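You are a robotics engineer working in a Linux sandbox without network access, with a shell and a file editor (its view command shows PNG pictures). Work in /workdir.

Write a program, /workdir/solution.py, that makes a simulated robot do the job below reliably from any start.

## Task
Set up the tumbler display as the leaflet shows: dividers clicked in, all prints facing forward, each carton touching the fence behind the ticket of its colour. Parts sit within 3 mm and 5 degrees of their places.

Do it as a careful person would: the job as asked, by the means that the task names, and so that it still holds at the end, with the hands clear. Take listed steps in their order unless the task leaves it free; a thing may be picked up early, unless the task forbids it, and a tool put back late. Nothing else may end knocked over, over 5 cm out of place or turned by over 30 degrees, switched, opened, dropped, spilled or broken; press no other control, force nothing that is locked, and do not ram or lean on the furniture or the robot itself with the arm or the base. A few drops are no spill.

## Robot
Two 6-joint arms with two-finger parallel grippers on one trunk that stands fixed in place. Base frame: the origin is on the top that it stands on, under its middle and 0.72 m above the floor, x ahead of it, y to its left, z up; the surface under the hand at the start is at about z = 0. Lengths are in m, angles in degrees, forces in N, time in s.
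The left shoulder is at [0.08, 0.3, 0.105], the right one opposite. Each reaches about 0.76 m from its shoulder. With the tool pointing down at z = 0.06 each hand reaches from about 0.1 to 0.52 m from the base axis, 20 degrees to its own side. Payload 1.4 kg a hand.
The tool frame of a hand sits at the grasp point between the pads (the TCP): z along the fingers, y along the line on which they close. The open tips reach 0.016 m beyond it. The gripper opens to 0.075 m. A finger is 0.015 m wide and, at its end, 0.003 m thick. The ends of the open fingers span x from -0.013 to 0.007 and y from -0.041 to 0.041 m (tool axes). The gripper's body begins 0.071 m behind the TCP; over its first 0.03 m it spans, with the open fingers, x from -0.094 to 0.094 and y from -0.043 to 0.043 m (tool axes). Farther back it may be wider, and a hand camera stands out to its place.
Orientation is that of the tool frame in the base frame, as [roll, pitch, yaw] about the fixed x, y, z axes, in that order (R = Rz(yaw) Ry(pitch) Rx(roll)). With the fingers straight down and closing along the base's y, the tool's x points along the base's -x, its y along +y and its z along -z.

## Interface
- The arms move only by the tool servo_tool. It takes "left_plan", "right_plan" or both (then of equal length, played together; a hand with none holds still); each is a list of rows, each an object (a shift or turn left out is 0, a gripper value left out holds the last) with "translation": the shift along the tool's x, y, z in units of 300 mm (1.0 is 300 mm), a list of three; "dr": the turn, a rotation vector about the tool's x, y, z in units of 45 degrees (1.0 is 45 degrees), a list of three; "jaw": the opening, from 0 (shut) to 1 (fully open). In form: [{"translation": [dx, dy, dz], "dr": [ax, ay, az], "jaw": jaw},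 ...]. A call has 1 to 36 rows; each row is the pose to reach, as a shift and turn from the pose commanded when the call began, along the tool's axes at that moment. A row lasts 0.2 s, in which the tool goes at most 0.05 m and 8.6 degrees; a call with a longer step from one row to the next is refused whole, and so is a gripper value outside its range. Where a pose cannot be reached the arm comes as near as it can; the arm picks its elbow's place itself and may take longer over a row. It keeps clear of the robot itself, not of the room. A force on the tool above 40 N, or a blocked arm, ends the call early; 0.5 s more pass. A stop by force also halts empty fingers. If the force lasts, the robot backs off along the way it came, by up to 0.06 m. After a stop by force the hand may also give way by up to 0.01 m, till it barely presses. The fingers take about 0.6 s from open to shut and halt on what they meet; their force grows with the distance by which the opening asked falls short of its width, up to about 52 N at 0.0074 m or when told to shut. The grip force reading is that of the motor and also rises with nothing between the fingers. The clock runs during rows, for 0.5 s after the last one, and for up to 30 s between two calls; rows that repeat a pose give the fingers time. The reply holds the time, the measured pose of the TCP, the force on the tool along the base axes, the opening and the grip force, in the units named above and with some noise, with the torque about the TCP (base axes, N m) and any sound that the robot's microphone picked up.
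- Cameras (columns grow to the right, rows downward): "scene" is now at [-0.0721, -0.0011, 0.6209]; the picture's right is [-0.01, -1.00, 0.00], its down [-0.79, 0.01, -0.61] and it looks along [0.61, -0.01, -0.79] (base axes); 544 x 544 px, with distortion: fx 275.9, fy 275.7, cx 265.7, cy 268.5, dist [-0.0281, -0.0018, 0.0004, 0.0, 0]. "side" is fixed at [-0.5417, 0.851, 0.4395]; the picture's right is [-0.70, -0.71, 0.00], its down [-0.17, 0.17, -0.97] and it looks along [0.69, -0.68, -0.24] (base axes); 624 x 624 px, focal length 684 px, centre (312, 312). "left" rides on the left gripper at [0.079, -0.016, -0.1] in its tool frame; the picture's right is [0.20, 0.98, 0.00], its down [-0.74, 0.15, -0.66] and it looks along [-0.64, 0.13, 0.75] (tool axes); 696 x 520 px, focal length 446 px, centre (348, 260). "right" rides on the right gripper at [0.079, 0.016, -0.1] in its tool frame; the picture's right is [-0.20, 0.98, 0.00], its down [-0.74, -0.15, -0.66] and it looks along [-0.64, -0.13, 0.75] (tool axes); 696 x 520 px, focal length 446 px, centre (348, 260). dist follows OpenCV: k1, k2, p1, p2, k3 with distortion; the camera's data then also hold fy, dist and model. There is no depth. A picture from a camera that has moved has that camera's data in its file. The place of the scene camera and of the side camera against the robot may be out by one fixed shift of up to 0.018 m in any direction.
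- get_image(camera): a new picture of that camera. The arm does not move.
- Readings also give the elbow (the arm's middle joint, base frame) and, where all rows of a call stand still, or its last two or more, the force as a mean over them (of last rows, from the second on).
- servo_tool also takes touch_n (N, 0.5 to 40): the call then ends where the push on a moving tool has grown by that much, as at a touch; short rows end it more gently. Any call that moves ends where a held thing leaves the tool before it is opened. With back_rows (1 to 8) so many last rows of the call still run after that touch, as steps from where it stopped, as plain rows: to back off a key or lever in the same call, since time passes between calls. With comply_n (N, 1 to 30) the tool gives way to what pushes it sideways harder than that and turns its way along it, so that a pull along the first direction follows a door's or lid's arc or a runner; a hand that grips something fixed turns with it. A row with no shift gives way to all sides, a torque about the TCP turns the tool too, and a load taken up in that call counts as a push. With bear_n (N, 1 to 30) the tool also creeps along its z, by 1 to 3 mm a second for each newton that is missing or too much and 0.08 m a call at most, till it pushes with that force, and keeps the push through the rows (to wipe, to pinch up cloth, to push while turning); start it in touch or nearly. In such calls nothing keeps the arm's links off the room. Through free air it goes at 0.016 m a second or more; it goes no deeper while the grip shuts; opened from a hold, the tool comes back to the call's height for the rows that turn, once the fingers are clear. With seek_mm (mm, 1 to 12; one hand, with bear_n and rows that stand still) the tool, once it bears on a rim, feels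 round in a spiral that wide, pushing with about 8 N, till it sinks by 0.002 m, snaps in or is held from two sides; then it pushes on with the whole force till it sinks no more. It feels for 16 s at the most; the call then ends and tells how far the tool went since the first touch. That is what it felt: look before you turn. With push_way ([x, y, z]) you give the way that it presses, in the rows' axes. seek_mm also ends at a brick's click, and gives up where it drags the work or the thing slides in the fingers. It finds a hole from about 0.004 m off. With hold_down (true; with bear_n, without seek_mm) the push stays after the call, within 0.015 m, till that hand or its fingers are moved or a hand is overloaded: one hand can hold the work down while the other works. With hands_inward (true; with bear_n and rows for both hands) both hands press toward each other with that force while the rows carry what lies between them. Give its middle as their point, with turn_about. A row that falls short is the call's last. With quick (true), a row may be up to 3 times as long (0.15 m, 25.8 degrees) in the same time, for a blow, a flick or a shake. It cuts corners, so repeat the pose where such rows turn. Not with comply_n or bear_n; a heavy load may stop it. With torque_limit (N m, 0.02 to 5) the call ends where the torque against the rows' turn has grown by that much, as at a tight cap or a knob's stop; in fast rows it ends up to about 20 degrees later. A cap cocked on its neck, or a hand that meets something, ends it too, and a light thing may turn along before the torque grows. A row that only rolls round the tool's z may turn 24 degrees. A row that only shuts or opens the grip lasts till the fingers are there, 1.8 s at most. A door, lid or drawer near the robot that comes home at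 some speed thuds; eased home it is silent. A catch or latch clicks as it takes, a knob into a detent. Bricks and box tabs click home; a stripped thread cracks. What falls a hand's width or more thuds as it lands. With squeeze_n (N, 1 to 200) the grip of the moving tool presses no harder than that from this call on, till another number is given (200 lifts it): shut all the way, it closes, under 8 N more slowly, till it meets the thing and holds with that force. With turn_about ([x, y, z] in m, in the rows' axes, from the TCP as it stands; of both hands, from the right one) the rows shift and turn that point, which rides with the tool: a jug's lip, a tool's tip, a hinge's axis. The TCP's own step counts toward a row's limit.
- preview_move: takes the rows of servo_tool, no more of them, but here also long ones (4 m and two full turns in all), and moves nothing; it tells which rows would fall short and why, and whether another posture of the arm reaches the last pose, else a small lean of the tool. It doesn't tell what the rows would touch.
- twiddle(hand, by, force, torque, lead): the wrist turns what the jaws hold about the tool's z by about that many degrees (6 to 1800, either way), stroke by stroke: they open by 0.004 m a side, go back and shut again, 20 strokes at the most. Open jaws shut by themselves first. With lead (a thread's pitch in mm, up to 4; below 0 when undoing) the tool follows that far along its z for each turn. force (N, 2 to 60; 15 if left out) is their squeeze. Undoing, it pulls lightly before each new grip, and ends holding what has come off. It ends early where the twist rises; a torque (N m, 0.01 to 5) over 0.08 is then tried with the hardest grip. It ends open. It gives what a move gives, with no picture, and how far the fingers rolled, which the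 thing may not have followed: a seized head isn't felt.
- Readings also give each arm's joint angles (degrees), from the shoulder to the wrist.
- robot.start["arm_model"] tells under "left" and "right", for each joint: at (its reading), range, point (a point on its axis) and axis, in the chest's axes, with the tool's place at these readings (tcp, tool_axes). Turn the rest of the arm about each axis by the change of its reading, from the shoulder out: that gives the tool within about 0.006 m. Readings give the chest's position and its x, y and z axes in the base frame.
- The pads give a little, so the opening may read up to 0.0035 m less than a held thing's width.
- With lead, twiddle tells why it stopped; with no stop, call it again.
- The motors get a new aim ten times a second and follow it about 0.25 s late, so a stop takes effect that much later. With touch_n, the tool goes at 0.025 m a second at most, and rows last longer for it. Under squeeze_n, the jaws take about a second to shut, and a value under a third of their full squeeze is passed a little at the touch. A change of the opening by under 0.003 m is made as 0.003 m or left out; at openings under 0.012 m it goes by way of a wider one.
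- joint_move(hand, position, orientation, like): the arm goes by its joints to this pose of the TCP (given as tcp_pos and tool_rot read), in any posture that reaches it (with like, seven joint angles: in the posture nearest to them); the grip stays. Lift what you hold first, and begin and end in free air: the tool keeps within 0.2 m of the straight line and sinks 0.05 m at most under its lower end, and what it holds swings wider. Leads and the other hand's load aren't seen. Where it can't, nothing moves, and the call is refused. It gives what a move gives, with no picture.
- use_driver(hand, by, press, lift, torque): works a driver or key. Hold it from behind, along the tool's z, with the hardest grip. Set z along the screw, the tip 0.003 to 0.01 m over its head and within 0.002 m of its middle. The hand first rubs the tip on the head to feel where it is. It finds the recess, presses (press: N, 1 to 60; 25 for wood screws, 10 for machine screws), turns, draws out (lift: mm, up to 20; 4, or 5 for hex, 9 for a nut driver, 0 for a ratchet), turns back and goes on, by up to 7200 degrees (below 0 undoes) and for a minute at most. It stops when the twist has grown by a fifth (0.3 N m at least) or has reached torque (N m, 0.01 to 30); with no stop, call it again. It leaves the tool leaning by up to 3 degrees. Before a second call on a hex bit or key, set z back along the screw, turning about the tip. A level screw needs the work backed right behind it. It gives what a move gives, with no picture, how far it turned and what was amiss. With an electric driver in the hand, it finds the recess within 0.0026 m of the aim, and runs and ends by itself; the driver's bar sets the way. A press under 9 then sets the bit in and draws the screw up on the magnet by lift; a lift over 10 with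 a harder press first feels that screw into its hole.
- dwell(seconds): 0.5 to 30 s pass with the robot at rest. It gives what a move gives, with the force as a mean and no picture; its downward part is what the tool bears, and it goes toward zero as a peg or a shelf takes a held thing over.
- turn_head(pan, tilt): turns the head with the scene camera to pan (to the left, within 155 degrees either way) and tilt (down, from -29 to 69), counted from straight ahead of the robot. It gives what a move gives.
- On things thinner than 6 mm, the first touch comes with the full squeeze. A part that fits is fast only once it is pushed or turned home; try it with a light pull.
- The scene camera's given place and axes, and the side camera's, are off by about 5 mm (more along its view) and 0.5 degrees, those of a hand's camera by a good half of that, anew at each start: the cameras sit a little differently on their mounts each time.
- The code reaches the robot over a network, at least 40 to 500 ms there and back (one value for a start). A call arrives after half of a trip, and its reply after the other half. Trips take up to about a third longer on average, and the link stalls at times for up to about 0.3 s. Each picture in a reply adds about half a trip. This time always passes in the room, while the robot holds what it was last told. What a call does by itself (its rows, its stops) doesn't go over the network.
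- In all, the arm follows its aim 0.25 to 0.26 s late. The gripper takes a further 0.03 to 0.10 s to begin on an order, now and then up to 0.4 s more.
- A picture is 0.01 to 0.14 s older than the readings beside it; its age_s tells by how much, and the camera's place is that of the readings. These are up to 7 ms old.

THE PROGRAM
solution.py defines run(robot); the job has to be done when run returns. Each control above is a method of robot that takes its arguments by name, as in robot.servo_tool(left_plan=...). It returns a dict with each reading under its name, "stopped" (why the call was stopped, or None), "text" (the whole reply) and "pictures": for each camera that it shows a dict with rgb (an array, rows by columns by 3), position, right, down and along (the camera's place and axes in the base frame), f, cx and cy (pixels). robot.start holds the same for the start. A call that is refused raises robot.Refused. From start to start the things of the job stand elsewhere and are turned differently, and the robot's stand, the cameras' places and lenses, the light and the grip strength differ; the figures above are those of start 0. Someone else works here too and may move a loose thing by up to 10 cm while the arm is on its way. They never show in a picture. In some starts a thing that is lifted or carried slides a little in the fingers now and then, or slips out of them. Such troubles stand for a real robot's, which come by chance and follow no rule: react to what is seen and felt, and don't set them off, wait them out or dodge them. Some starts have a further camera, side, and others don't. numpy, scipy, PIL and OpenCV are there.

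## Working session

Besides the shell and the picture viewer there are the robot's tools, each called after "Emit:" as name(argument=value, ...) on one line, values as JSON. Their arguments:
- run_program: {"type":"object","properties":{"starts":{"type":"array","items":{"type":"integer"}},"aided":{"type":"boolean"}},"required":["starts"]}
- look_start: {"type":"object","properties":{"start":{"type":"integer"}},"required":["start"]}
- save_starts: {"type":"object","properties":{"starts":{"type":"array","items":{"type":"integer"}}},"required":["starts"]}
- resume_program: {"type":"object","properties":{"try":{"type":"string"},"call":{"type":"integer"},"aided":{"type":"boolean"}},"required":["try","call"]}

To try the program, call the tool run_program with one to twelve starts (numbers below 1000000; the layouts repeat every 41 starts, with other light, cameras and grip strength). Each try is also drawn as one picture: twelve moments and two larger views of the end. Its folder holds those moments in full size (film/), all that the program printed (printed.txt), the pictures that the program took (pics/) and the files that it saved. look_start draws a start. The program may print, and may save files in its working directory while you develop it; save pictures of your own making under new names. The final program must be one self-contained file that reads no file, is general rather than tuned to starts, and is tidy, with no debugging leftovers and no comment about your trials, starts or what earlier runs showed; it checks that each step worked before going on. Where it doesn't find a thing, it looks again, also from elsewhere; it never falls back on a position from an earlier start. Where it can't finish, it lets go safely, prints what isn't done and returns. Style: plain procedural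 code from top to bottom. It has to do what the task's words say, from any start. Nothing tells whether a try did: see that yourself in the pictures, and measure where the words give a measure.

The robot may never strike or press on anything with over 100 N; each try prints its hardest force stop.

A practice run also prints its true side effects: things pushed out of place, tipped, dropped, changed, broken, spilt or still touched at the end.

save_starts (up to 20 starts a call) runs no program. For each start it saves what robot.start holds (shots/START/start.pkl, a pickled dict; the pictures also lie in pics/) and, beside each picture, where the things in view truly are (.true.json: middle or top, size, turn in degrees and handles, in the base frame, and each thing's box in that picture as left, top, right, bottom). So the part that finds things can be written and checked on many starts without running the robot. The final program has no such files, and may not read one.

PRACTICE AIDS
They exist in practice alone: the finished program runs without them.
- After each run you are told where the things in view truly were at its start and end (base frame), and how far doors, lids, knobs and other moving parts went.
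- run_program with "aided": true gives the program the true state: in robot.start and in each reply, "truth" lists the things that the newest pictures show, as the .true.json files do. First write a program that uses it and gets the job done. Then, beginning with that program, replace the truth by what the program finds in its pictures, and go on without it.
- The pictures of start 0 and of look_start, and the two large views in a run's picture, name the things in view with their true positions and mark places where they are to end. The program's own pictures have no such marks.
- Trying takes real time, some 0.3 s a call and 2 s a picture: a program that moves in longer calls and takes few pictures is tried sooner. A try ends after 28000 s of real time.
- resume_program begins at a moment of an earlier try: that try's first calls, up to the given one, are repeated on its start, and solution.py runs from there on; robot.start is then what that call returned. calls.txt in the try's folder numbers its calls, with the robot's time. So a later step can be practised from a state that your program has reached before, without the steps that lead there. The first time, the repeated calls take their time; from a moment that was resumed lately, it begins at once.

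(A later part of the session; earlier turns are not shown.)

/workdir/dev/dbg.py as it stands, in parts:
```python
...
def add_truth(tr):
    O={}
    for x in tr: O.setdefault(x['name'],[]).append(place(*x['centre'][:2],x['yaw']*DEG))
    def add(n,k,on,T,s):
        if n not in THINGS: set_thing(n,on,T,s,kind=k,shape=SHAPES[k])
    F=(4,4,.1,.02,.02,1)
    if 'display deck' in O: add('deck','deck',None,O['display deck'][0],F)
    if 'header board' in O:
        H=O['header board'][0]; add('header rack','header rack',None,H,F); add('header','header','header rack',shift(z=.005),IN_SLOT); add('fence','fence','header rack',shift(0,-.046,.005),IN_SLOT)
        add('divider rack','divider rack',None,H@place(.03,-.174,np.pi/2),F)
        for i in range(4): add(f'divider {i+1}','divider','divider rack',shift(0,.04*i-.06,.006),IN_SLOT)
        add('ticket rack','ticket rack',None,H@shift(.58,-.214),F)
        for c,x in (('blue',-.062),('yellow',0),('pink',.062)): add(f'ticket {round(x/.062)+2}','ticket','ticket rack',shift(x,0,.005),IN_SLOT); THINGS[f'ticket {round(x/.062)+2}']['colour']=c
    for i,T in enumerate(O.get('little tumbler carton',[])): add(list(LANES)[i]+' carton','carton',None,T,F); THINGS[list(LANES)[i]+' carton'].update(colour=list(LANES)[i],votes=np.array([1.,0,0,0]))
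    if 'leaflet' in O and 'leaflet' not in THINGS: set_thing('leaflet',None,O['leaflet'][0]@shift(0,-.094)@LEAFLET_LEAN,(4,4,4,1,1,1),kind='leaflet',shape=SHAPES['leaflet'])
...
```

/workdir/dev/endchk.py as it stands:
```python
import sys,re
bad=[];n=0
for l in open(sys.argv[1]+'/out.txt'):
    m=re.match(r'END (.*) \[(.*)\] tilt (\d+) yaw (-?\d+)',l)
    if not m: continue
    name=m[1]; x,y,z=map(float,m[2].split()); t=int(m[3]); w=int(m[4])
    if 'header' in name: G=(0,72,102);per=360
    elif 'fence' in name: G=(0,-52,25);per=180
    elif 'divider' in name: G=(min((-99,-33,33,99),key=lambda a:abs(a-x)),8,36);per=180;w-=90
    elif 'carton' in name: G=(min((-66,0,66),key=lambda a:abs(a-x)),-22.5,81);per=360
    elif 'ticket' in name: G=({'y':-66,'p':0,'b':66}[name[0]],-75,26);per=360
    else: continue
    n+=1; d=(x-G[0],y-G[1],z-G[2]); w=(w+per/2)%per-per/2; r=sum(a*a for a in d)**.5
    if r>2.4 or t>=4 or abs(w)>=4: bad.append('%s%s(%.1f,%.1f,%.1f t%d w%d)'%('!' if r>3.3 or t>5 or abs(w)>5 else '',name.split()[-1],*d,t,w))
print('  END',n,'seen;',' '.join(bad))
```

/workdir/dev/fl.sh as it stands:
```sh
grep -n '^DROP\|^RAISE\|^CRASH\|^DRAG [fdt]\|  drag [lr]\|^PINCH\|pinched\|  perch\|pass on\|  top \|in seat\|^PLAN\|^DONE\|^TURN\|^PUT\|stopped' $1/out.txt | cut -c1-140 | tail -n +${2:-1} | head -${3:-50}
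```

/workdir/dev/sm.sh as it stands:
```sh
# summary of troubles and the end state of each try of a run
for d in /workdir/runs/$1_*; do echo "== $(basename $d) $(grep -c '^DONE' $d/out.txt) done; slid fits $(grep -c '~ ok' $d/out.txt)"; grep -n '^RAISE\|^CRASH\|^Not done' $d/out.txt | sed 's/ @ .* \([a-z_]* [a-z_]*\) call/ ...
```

```bash
cd /workdir; bash dev/sm.sh 051 160 10; for d in runs/051*; do echo $d; bash dev/fl.sh $d 1 200 | sed -n '/DROP/,$p' | head -34; done
```

```text
== 051_start253 13 done; slid fits 0
921:RAISE 1 the ticket 1 slipped out of the fingers @ send check_grips 811
  END 12 seen; 
== 051_start285 10 done; slid fits 3
857:RAISE 1 the ticket 3 slipped out of the fingers @ send check_grips 773
941:RAISE 2 the ticket 3 is not where it was @ examine lose 807
1025:RAISE 3 the ticket 3 is not where it was @ examine lose 838
1167:RAISE 4 the ticket 3 is nowhere to be seen @ check_table survey 888
1307:RAISE 5 the ticket 3 is nowhere to be seen @ check_table survey 937
1448:RAISE 6 the ticket 3 is nowhere to be seen @ check_table survey 986
1588:RAISE 7 the ticket 3 is nowhere to be seen @ check_table survey 1035
1728:RAISE 8 the ticket 3 is nowhere to be seen @ check_table survey 1084
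1730:RAISE 9 the ticket 3 is nowhere to be seen @ set_up persist 1084
1731:Not done: the ticket at 0 mm, the ticket at 66 mm (the ticket 3 is nowhere to be seen).
  END 12 seen; !ticket(-51.7,-178.0,-24.0 t90 w-37) carton(-3.0,-0.2,0.0 t0 w0) !ticket(-220.1,-166.2,-2.0 t0 w-96)
== 051_start286 13 done; slid fits 4
650:RAISE 1 the blue carton does not sit right @ shelve release 574
898:RAISE 2 the ticket 1 slipped out of the fingers @ send check_grips 748
  END 12 seen; !carton(-3.5,-0.1,0.0 t0 w0)
runs/051_start253
920:DROP ticket 1 [460.3 125.7 314.5 | 56.2 10.0 -111.9]
921:RAISE 1 the ticket 1 slipped out of the fingers @ approach travel drive grip send check_grips call 811
927:  in seat ticket 1 right [np.False_]
932:  in seat ticket 1 left [np.False_, np.False_]
951:  top ticket 1 0.69475305 [345.7 230.6 17.0 | 0.1 0.4 103.4]
961:  top ticket 1 1.286278 [345.4 230.5 16.7 | 2.6 2.1 103.7]
962:  perch left 219 2 [0.15 0.11] pink carton [-3.1 -21.0 125.0 | 0.0 0.0 -144.0]
963:PINCH ticket 1 left [344.7 233.2 33.3 | 106.2 135.2 -9.3]
974:  pinched 0.0372 [0.7 -1.4 -0.9 | 0.0 0.3 -0.1] [-0.1  0.3  5.3]
977:  perch left 219 4 [0.16 0.12] pink carton [21.0 -21.0 125.0 | 0.0 0.0 -143.6]
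978:  perch left 219 1 [-0.67 -0.51] blue carton [-20.9 -21.0 125.0 | 0.0 0.0 -108.0]
1003:PLAN ticket 1 perched 0.3577506645552154 left [6.0 -0.0 36.2 | 179.6 -0.0 11.8]
1094:DONE ticket 1 [-1.2 0.3 -1.4 | 1.9 -0.4 0.1]
1098:PLAN ticket 3 66 0.589984552786364 right [0.0 0.0 35.4 | -178.5 0.0 23.5]
1364:DONE ticket 3 [-0.4 -0.2 0.9 | 2.2 -0.3 -0.1]
1422:PLAN pink carton 0 1.0581632653061224 right [0.0 0.0 89.0 | -173.9 0.0 46.6]
1473:DONE pink carton [-0.3 0.7 -0.2 | 0.3 0.1 -0.2]
runs/051_start285
856:DROP ticket 3 [378.3 -401.2 44.1 | 9.0 -3.8 -39.8]
857:RAISE 1 the ticket 3 slipped out of the fingers @ approach travel drive grip send check_grips call 773
863:  in seat ticket 3 right [np.False_]
869:  in seat ticket 3 right [np.False_, np.False_]
941:RAISE 2 the ticket 3 is not where it was @ set_up persist do_step pick_up examine lose call 807
947:  in seat ticket 3 right [np.False_]
953:  in seat ticket 3 right [np.False_, np.False_]
1025:RAISE 3 the ticket 3 is not where it was @ set_up persist do_step pick_up examine lose call 838
1031:  in seat ticket 3 right [np.False_]
1037:  in seat ticket 3 right [np.False_, np.False_]
1167:RAISE 4 the ticket 3 is nowhere to be seen @ run set_up persist recover check_table survey call 888
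1172:  in seat ticket 3 right [np.False_]
1177:  in seat ticket 3 left [np.False_, np.False_]
1307:RAISE 5 the ticket 3 is nowhere to be seen @ run set_up persist recover check_table survey call 937
1312:  in seat ticket 3 right [np.False_]
1318:  in seat ticket 3 right [np.False_, np.False_]
1448:RAISE 6 the ticket 3 is nowhere to be seen @ run set_up persist recover check_table survey call 986
1453:  in seat ticket 3 right [np.False_]
1458:  in seat ticket 3 left [np.False_, np.False_]
1588:RAISE 7 the ticket 3 is nowhere to be seen @ run set_up persist recover check_table survey call 1035
1593:  in seat ticket 3 right [np.False_]
1598:  in seat ticket 3 left [np.False_, np.False_]
1728:RAISE 8 the ticket 3 is nowhere to be seen @ run set_up persist recover check_table survey call 1084
1730:RAISE 9 the ticket 3 is nowhere to be seen @ _run_code <module> run run set_up persist call 1084
runs/051_start286
897:DROP ticket 1 [265.3 -433.5 149.0 | 4.7 -16.7 -92.4]
898:RAISE 2 the ticket 1 slipped out of the fingers @ approach travel drive grip send check_grips call 748
904:  in seat ticket 1 right [np.False_]
910:  in seat ticket 1 right [np.False_, np.False_]
929:  top ticket 1 0.55839396 [150.3 -462.5 -3.5 | -1.6 -3.5 -93.8]
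939:  top ticket 1 0.996372 [152.4 -461.5 -0.8 | 0.4 -3.2 -94.6]
940:  perch right 219 1 [-0.10 -0.07] blue carton [21.0 19.7 125.0 | -0.0 -0.0 -127.9]
941:PINCH ticket 1 right [152.4 -461.5 15.2 | 7.3 179.9 -0.0]
952:  pinched 0.0473 [-0.3 0.1 -1.1 | 0.0 -0.3 -0.1] [ 0.6 -0.8  2.6]
955:  perch right 219 1 [-0.02 -0.01] blue carton [21.0 21.0 125.0 | 0.0 -0.0 -141.3]
956:  perch right 219 3 [0.21 0.16] blue carton [21.0 20.8 125.0 | 0.0 0.0 -145.1]
979:PLAN ticket 1 perched -0.01424308674536956 right [-6.0 0.0 34.0 | -173.9 0.0 46.6]
988:PUT BACK ticket 1
1209:PLAN ticket 1 0 0.954514967899785 right [0.0 0.0 37.0 | -180.0 0.0 0.0]
1306:DONE ticket 1 [0.4 -0.1 1.5 | 2.1 0.5 0.1]
1310:PLAN ticket 3 66 1.0 right [0.0 0.0 37.0 | 0.0 180.0 0.0]
1459:DONE ticket 3 [-0.3 -0.2 1.7 | 3.7 0.2 -0.1]
1696:PLAN blue carton 66 0.7401181163883594 right [0.0 0.0 89.7 | 0.0 157.5 0.0]
1747:DONE blue carton [-0.4 -0.3 -0.1 | -0.3 -0.0 0.1]
```

```bash
cd /workdir; for s in 285 286 253; do echo == $s; grep -n 'seat .* carton\|TRUE .* carton\|MOVED (.little\|^REVIEW\|^PLAN .* carton\|pushed\|END little\|^RAISE\|^NUDGE fence' runs/051_start$s/out.txt | cut -c1-118 | grep -v 'RAISE . the ticket' | awk '/seat|pushed/{p=1;print;next} /TRUE/{if(p)print;p=0;next} {p=0;print}' | sed 's/in deck//; s/little tumbler //' | head -48; done
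```

```text
== 285
465:PLAN yellow carton -66 0.9076715097430647 right [0.0 0.0 89.7 | 0.0 157.5 0.0]
504:  pushed [0.9 -3.3 0.2 | 0.2 -0.3 -0.0]
505:  TRUE yellow carton  [-69.4 -9.8 86.0] believed [-65.4 -26.0 80.7] tilt 3 yaw 0 [0.022, 0.151]
518:  pushed [1.3 -1.1 -0.3 | 0.3 -0.3 0.1]
519:  TRUE yellow carton  [-68.9 -23.9 81.0] believed [-65.0 -23.9 80.2] tilt 0 yaw 0 [0.018, 0.143]
533:  seat yellow carton [-1.5 0.2 0.1 | 0.1 0.1 0.0]
534:  TRUE yellow carton  [-67.8 -23.0 81.0] believed [-67.5 -22.4 80.6] tilt 0 yaw 0 [0.018, 0.143]
544:PLAN pink carton 0 1.0581632653061224 right [0.0 0.0 89.0 | 0.0 150.0 0.0]
586:  pushed [-0.1 -2.3 2.4 | 0.3 -0.1 0.1]
587:  TRUE pink carton  [-2.0 -9.8 87.0] believed [-0.3 -25.1 82.9] tilt 3 yaw -1 [0.022, 0.151]
602:  seat pink carton [-0.7 -0.3 0.0 | -0.2 -0.3 -0.4]
603:  TRUE pink carton  [-0.4 -23.1 81.0] believed [-1.0 -22.5 80.5] tilt 0 yaw 0 [0.018, 0.143]
623:PLAN blue carton 66 0.5759371607100154 right [0.0 0.0 104.0 | 0.0 150.0 0.0]
665:  pushed [-0.2 -3.2 0.2 | 0.4 -0.1 0.2]
666:  TRUE blue carton  [62.8 -5.6 90.0] believed [65.7 -26.2 80.7] tilt 3 yaw 0 [0.025, 0.154]
682:  seat blue carton [-1.9 0.7 -0.3 | 0.1 -0.2 -0.1]
683:  TRUE blue carton  [63.0 -22.7 81.0] believed [63.9 -22.0 80.2] tilt 0 yaw 0 [0.018, 0.143]
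695:  seat yellow carton [-1.6 0.1 -0.5 | -0.1 -0.1 -0.4]
696:  TRUE yellow carton  [-67.8 -23.0 81.0] believed [-67.7 -22.3 80.0] tilt 0 yaw 0 [0.018, 0.143]
705:  seat pink carton [-0.8 0.2 -0.1 | -0.0 0.1 -0.5]
706:  TRUE pink carton  [-0.4 -23.1 81.0] believed [-0.7 -22.3 80.4] tilt 0 yaw 0 [0.018, 0.143]
715:  seat blue carton [-1.9 -0.8 -0.4 | -0.6 -0.2 -0.3]
716:  TRUE blue carton  [63.0 -22.7 81.0] believed [63.9 -22.7 80.1] tilt 0 yaw 0 [0.018, 0.143]
717:REVIEW carton []
729:NUDGE fence right [-4.0 -18.4 42.5 | 5.9 159.3 47.2] 1.0
770:REVIEW fence []
1735:END carton [-67.8 -23.0 81.0] tilt 0 yaw 0
1737:END carton [-0.3 -22.1 81.0] tilt 0 yaw 0
1739:END carton [63.0 -22.7 81.0] tilt 0 yaw 0
== 286
445:PLAN yellow carton -66 0.7363907088219745 right [0.0 0.0 92.0 | 0.0 180.0 0.0]
485:  pushed [0.5 -1.2 0.2 | 0.6 -0.2 -0.3]
486:  TRUE yellow carton  [-67.9 -10.6 89.0] believed [-65.7 -24.4 80.7] tilt 2 yaw 0 [0.025, 0.153]
501:  seat yellow carton [-0.1 -0.8 0.0 | -0.2 -0.6 0.3]
502:  TRUE yellow carton  [-66.8 -21.9 81.0] believed [-66.7 -23.1 80.5] tilt 0 yaw -1 [0.018, 0.143]
509:PLAN pink carton 0 0.7181134413636147 right [0.0 0.0 91.2 | 0.0 172.5 0.0]
546:  pushed [0.8 -0.5 0.4 | 0.6 -0.0 -0.4]
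547:  TRUE pink carton  [-3.3 -10.9 91.0] believed [0.8 -23.6 80.9] tilt 2 yaw 0 [0.027, 0.154]
561:  pushed [0.5 -0.9 -0.8 | 0.5 -0.2 -0.1]
562:  TRUE pink carton  [-3.2 -24.0 81.0] believed [0.3 -24.0 79.7] tilt 1 yaw -1 [0.018, 0.144]
577:  seat pink carton [-1.8 -0.8 0.1 | -0.2 -0.5 0.1]
578:  TRUE pink carton  [-2.6 -23.1 81.0] believed [-2.3 -23.0 80.6] tilt 0 yaw 0 [0.018, 0.143]
584:PLAN blue carton 66 0.7071127923227525 right [0.0 0.0 91.2 | 0.0 172.5 0.0]
622:  pushed [0.6 -1.4 1.2 | 0.3 -0.0 0.0]
623:  TRUE blue carton  [62.5 -13.1 89.0] believed [66.6 -24.3 81.7] tilt 2 yaw -1 [0.026, 0.153]
639:  seat blue carton [-2.9 0.4 -0.0 | -0.1 -0.1 0.6]
640:  TRUE blue carton  [62.5 -22.6 81.0] believed [63.0 -22.0 80.5] tilt 0 yaw 0 [0.018, 0.143]
648:  seat blue carton [-2.3 4.3 -0.1 | 0.3 -0.3 -0.2]
649:  TRUE blue carton  [62.5 -22.6 81.0] believed [63.4 -18.6 80.4] tilt 0 yaw 0 [0.018, 0.143]
650:RAISE 1 the blue carton does not sit right @ set_up persist do_step set_in shelve release call 574
658:PLAN blue carton 66 0.7476465146759506 right [0.0 0.0 89.7 | 0.0 157.5 0.0]
682:  pushed [0.4 -2.0 6.2 | 0.7 0.1 -0.2]
683:  TRUE blue carton  [62.9 -24.0 86.0] believed [66.4 -25.2 86.7] tilt 0 yaw 0 [0.023, 0.148]
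684:  MOVED ('carton', 2) [62.9 -24.0 1.0] -> [66.3 -26.1 2.0] v 192
696:  MOVED ('carton', 2) [66.3 -26.1 2.0] -> [66.7 -21.6 0.0] v 196
701:  seat blue carton [1.8 1.4 -0.1 | -0.4 -0.0 -0.1]
702:  TRUE blue carton  [66.7 -21.6 81.0] believed [67.7 -20.7 80.4] tilt 0 yaw -1 [0.018, 0.143]
714:  seat yellow carton [-3.7 1.3 -0.5 | 0.4 1.4 0.1]
715:  TRUE yellow carton  [-66.8 -21.9 81.0] believed [-68.3 -21.6 80.0] tilt 0 yaw -1 [0.018, 0.143]
724:  seat pink carton [-2.6 0.0 -0.2 | -0.3 -0.0 0.1]
725:  TRUE pink carton  [-2.6 -23.1 81.0] believed [-2.6 -22.1 80.3] tilt 0 yaw 0 [0.018, 0.143]
734:  seat blue carton [1.4 2.3 -0.0 | 0.1 0.2 -0.2]
735:  TRUE blue carton  [66.7 -21.6 81.0] believed [67.6 -20.3 80.5] tilt 0 yaw -1 [0.018, 0.143]
736:REVIEW carton []
748:NUDGE fence right [33.0 -17.7 41.4 | 0.0 172.6 51.1] 1.0
794:REVIEW fence []
1473:  seat yellow carton [-0.3 0.2 -0.2 | -0.3 -0.1 0.1]
1474:  TRUE yellow carton  [-66.8 -21.9 81.0] believed [-66.4 -22.1 80.3] tilt 0 yaw 0 [0.018, 0.143]
1486:  seat pink carton [-2.4 0.0 -0.0 | -0.3 -0.0 0.1]
1487:  TRUE pink carton  [-3.5 -22.6 81.0] believed [-2.4 -22.2 80.5] tilt 0 yaw 0 [0.018, 0.143]
1499:  seat blue carton [1.5 2.6 -0.0 | -0.1 0.1 0.2]
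1500:  TRUE blue carton  [67.2 -20.8 81.0] believed [67.7 -19.7 80.5] tilt 0 yaw 0 [0.018, 0.143]
1511:  seat blue carton [1.9 1.4 -0.2 | -0.3 0.0 0.2]
1512:  TRUE blue carton  [67.2 -20.8 81.0] believed [67.9 -20.7 80.3] tilt 0 yaw 0 [0.018, 0.143]
1513:REVIEW carton []
1529:REVIEW header []
1558:REVIEW fence []
1640:REVIEW ticket []
== 253
472:PLAN yellow carton -66 1.0581632653061224 right [0.0 0.0 89.0 | -173.9 0.0 46.6]
516:  pushed [0.5 -1.9 -0.4 | 0.2 -0.4 -0.1]
517:  TRUE yellow carton  [-64.7 -11.6 87.0] believed [-65.9 -24.6 80.1] tilt 2 yaw 0 [0.023, 0.15]
532:  seat yellow carton [1.8 0.3 -0.2 | -0.2 -0.4 -0.3]
533:  TRUE yellow carton  [-64.9 -22.4 81.0] believed [-64.6 -22.0 80.3] tilt 0 yaw 0 [0.018, 0.143]
555:PLAN pink carton 0 1.0581632653061224 right [0.0 0.0 89.0 | -173.9 0.0 46.6]
600:  pushed [-0.6 -1.9 -0.3 | 0.4 0.2 0.1]
601:  TRUE pink carton  [-2.3 -13.1 88.0] believed [-0.4 -24.9 80.2] tilt 2 yaw -1 [0.025, 0.152]
614:  pushed [1.9 -1.3 0.1 | 0.2 -0.3 0.0]
615:  TRUE pink carton  [-1.6 -24.3 81.0] believed [1.5 -24.0 80.6] tilt 1 yaw -1 [0.018, 0.144]
627:  MOVED ('carton', 0) [-1.6 -24.3 1.0] -> [1.4 -22.3 0.0] v 193
631:  seat pink carton [1.6 -0.0 -0.1 | -0.2 0.1 0.3]
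632:  TRUE pink carton  [1.4 -22.3 81.0] believed [1.8 -22.3 80.4] tilt 0 yaw 0 [0.018, 0.143]
653:PLAN blue carton 66 0.9729272589649347 right [0.0 0.0 90.4 | -178.5 0.0 23.5]
694:  pushed [0.9 -0.4 0.3 | 0.4 0.1 0.2]
695:  TRUE blue carton  [64.0 -13.0 92.0] believed [67.0 -23.4 80.8] tilt 2 yaw -1 [0.028, 0.155]
711:  seat blue carton [1.1 -1.0 -0.2 | -0.6 -0.1 -0.2]
712:  TRUE blue carton  [66.0 -23.7 81.0] believed [67.0 -22.8 80.3] tilt 0 yaw 0 [0.018, 0.143]
724:  seat yellow carton [1.2 -0.2 -0.0 | -0.2 0.1 0.1]
725:  TRUE yellow carton  [-64.9 -22.4 81.0] believed [-64.7 -22.5 80.5] tilt 0 yaw 0 [0.018, 0.143]
734:  seat pink carton [1.4 0.4 -0.1 | -0.1 0.1 0.2]
735:  TRUE pink carton  [1.4 -22.3 81.0] believed [1.5 -22.0 80.4] tilt 0 yaw 0 [0.018, 0.143]
744:  seat blue carton [1.1 0.2 0.1 | 0.1 -0.0 -0.2]
745:  TRUE blue carton  [66.0 -23.7 81.0] believed [67.1 -22.4 80.6] tilt 0 yaw 0 [0.018, 0.143]
746:REVIEW carton []
758:NUDGE fence left [-12.5 -18.4 42.5 | -146.0 -5.4 18.3] 1.0
783:  MOVED ('carton', 2) [67.4 -25.4 2.0] -> [66.4 -22.7 0.0] v 230
805:REVIEW fence []
1009:  MOVED ('carton', 0) [1.4 -22.3 0.0] -> [-0.6 -19.3 0.0] v 286
1378:  seat yellow carton [3.0 0.2 -0.4 | 0.5 0.1 0.9]
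1379:  TRUE yellow carton  [-64.5 -21.5 81.0] believed [-62.9 -22.9 80.1] tilt 0 yaw -1 [0.018, 0.143]
1391:  seat pink carton [-0.3 3.0 0.4 | -0.0 0.1 0.2]
1392:  TRUE pink carton  [-0.6 -19.3 81.0] believed [-0.1 -19.5 80.9] tilt 0 yaw 0 [0.018, 0.143]
1403:  seat pink carton [-0.0 2.5 -0.2 | -0.1 0.3 0.6]
1404:  TRUE pink carton  [-0.6 -19.3 81.0] believed [0.4 -19.8 80.3] tilt 0 yaw 0 [0.018, 0.143]
1416:  seat blue carton [1.0 -0.4 -0.1 | -0.3 0.2 -0.5]
1417:  TRUE blue carton  [66.4 -22.7 81.0] believed [67.2 -22.6 80.4] tilt 0 yaw -1 [0.018, 0.143]
1418:REVIEW carton ['pink carton']
1422:PLAN pink carton 0 1.0581632653061224 right [0.0 0.0 89.0 | -173.9 0.0 46.6]
1449:  pushed [-0.1 -2.2 -1.7 | 0.6 -0.0 0.3]
1450:  TRUE pink carton  [0.2 -17.5 83.0] believed [-0.1 -25.3 78.8] tilt 0 yaw 0 [0.021, 0.146]
1452:  MOVED ('carton', 0) [-0.6 -19.3 0.0] -> [-1.6 -24.3 1.0] v 386
1471:  seat pink carton [-0.3 0.7 -0.2 | 0.3 0.1 -0.2]
1472:  TRUE pink carton  [-0.8 -22.5 81.0] believed [-0.1 -22.1 80.3] tilt 0 yaw 0 [0.018, 0.143]
1487:  seat yellow carton [1.3 -0.4 -0.0 | -0.3 0.2 0.1]
1488:  TRUE yellow carton  [-64.5 -21.5 81.0] believed [-64.4 -22.6 80.5] tilt 0 yaw -1 [0.018, 0.143]
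1500:  seat pink carton [-0.3 -0.8 -0.0 | -0.1 0.0 0.1]
1501:  TRUE pink carton  [-0.8 -22.5 81.0] believed [-0.3 -23.2 80.5] tilt 0 yaw 0 [0.018, 0.143]
```

```bash
cd /workdir; sed -n 870,905p runs/051_start285/out.txt | cut -c1-130 | grep -v 'scene \(deck\|leaflet\)'
```

```text
    travel right 0 gap [53 123 123 120 52] [51.9] [-25 -30 72 48 0 0] [0]
  find ticket 3 True [0.26 0.25 0.22] [536.1 -270.8 1.5 | -89.7 -8.0 8.0]
  find ticket 3 True [0.22 0.22 0.19] [518.9 -232.6 22.5 | -60.2 -81.9 81.9]
  find ticket 3 True [0.24 0.17 0.09] [514.4 -241.1 1.5 | -1.1 -126.8 126.8]
  find ticket 3 True [0.26 0.26 0.24] [517.8 -243.5 22.5 | -65.2 -75.3 75.3]
  find ticket 3 True [0.48 0.39 0.28] [552.9 -236.7 1.5 | -65.9 -74.4 74.4]
  find ticket 3 True [0.50 0.47 0.33] [529.4 -228.3 22.5 | -63.6 -77.5 77.5]
    v252 scene ticket 3 ok 0.88/31 z=0.7 [-1.4 -0.9 -4.1 | -4.3 1.6 0.7]
    watch right ('ticket 3',) 200 [2.23 2.30 2.38]
    travel right 0 gap [50 124 127 125 77] [50.1] [-14 26 74 68 -26 -3] [0]
    v254 right deck ok 0.86/43 z=1.3 [-0.7 0.3 -1.2 | 1.3 -0.1 -0.4]
    v254 right header rack MISS 0.00/0 z=0.0 [0.0 -0.0 0.0 | -0.0 0.0 -0.0]
    v254 right divider rack MISS 0.00/0 z=0.0 [-0.0 0.0 -0.0 | 0.0 0.0 -0.0]
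    v254 right ticket rack MISS 0.00/0 z=0.0 [0.0 0.0 0.0 | -0.0 0.0 0.0]
    v254 right leaflet stand ok 0.99/88 z=3.7 [-0.4 1.3 3.3 | 1.6 -1.4 0.6]
  find ticket 3 True [0.00 0.00 0.00] [676.1 -374.6 1.5 | -3.6 -125.6 125.6]
  find ticket 3 True [0.00 0.00 0.00] [644.6 -369.6 22.5 | -4.0 -125.4 125.4]
    travel right 0 gap [77 124 127 124 52] [51.9] [-25 -30 72 48 0 0] [0]
    watch left ('ticket 3',) 200 [5.73 7.85 8.20]
    travel left 0 gap [50 125 127 122 58] [50.0] [-48 40 37 66 -22 105] [0]
    v255 left  deck ok 0.74/59 z=0.7 [1.9 -1.1 -3.8 | -0.1 0.4 0.2]
    v255 left  header rack ok 0.94/54 z=2.9 [-0.2 -2.3 6.6 | 0.7 1.0 0.1]
    v255 left  divider rack MISS 0.00/0 z=0.0 [0.0 0.0 0.0 | -0.0 -0.0 -0.0]
    v255 left  ticket rack MISS 0.00/0 z=0.0 [0.0 0.0 0.0 | 0.0 -0.0 -0.0]
    v255 left  leaflet stand ok 0.63/223 z=1.9 [-0.1 -0.6 3.1 | 0.4 -0.6 -0.0]
  find ticket 3 True [0.25 0.21 0.20] [390.1 -351.5 1.5 | -75.0 -59.6 59.6]
  find ticket 3 True [0.06 0.05 0.04] [622.4 -63.7 22.5 | -12.3 -121.2 121.2]
    travel left 0 gap [62 122 127 125 52] [51.9] [25 -30 72 48 0 0] [0]
    watch right ('ticket 3',) 200 [2.19 2.25 2.64]
    travel right 0 gap [49 124 127 115 67] [49.5] [-21 19 99 58 -39 46] [0]
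    v256 right deck ok 0.87/207 z=1.7 [3.8 -3.3 6.0 | 1.1 0.7 -0.6]
    v256 right header rack MISS 0.00/0 z=0.0 [-0.0 0.0 -0.0 | 0.0 -0.0 -0.0]
```

```bash
cd /workdir; ls; wc -l src/*; ls runs | tail -5; cat dev/build.py
```

```text
dev
pics
runs
shots
solution.py
src
src_bak11
src_bak12
start0
tab.py
   185 src/a_geometry.py
    89 src/b_shapes.py
   183 src/c_vision.py
   163 src/d_belief.py
   249 src/e_motion.py
    84 src/f_looking.py
   225 src/f_search.py
   159 src/g_grasps.py
   353 src/h_parts.py
   158 src/i_cartons.py
   179 src/j_deck.py
   251 src/k_fallen.py
   160 src/l_survey.py
   205 src/m_steps.py
    32 src/z_run.py
  2675 total
049_start285
050_start285
051_start253
051_start285
051_start286
import glob,sys,re
src=''.join(open(n).read()+'\n' for n in sorted(glob.glob('/workdir/src/[a-z]_*.py')))
args=sys.argv[1:]
if args==['final']:
    src=''.join(l for l in src.splitlines(True) if not l.rstrip().endswith('#D'))
    src=re.sub(r'\n+(# -----)',r'\n\n\n\1',src); src=re.sub(r'\n{2,}(def |class )',r'\n\n\n\1',src).rstrip()+'\n'
else:
    src+='\nrun2=run\n'+open('/workdir/dev/dbg.py').read()+''.join(open(a).read() for a in args)
open('/workdir/solution.py','w').write(src)
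compile(src,'solution.py','exec')
```

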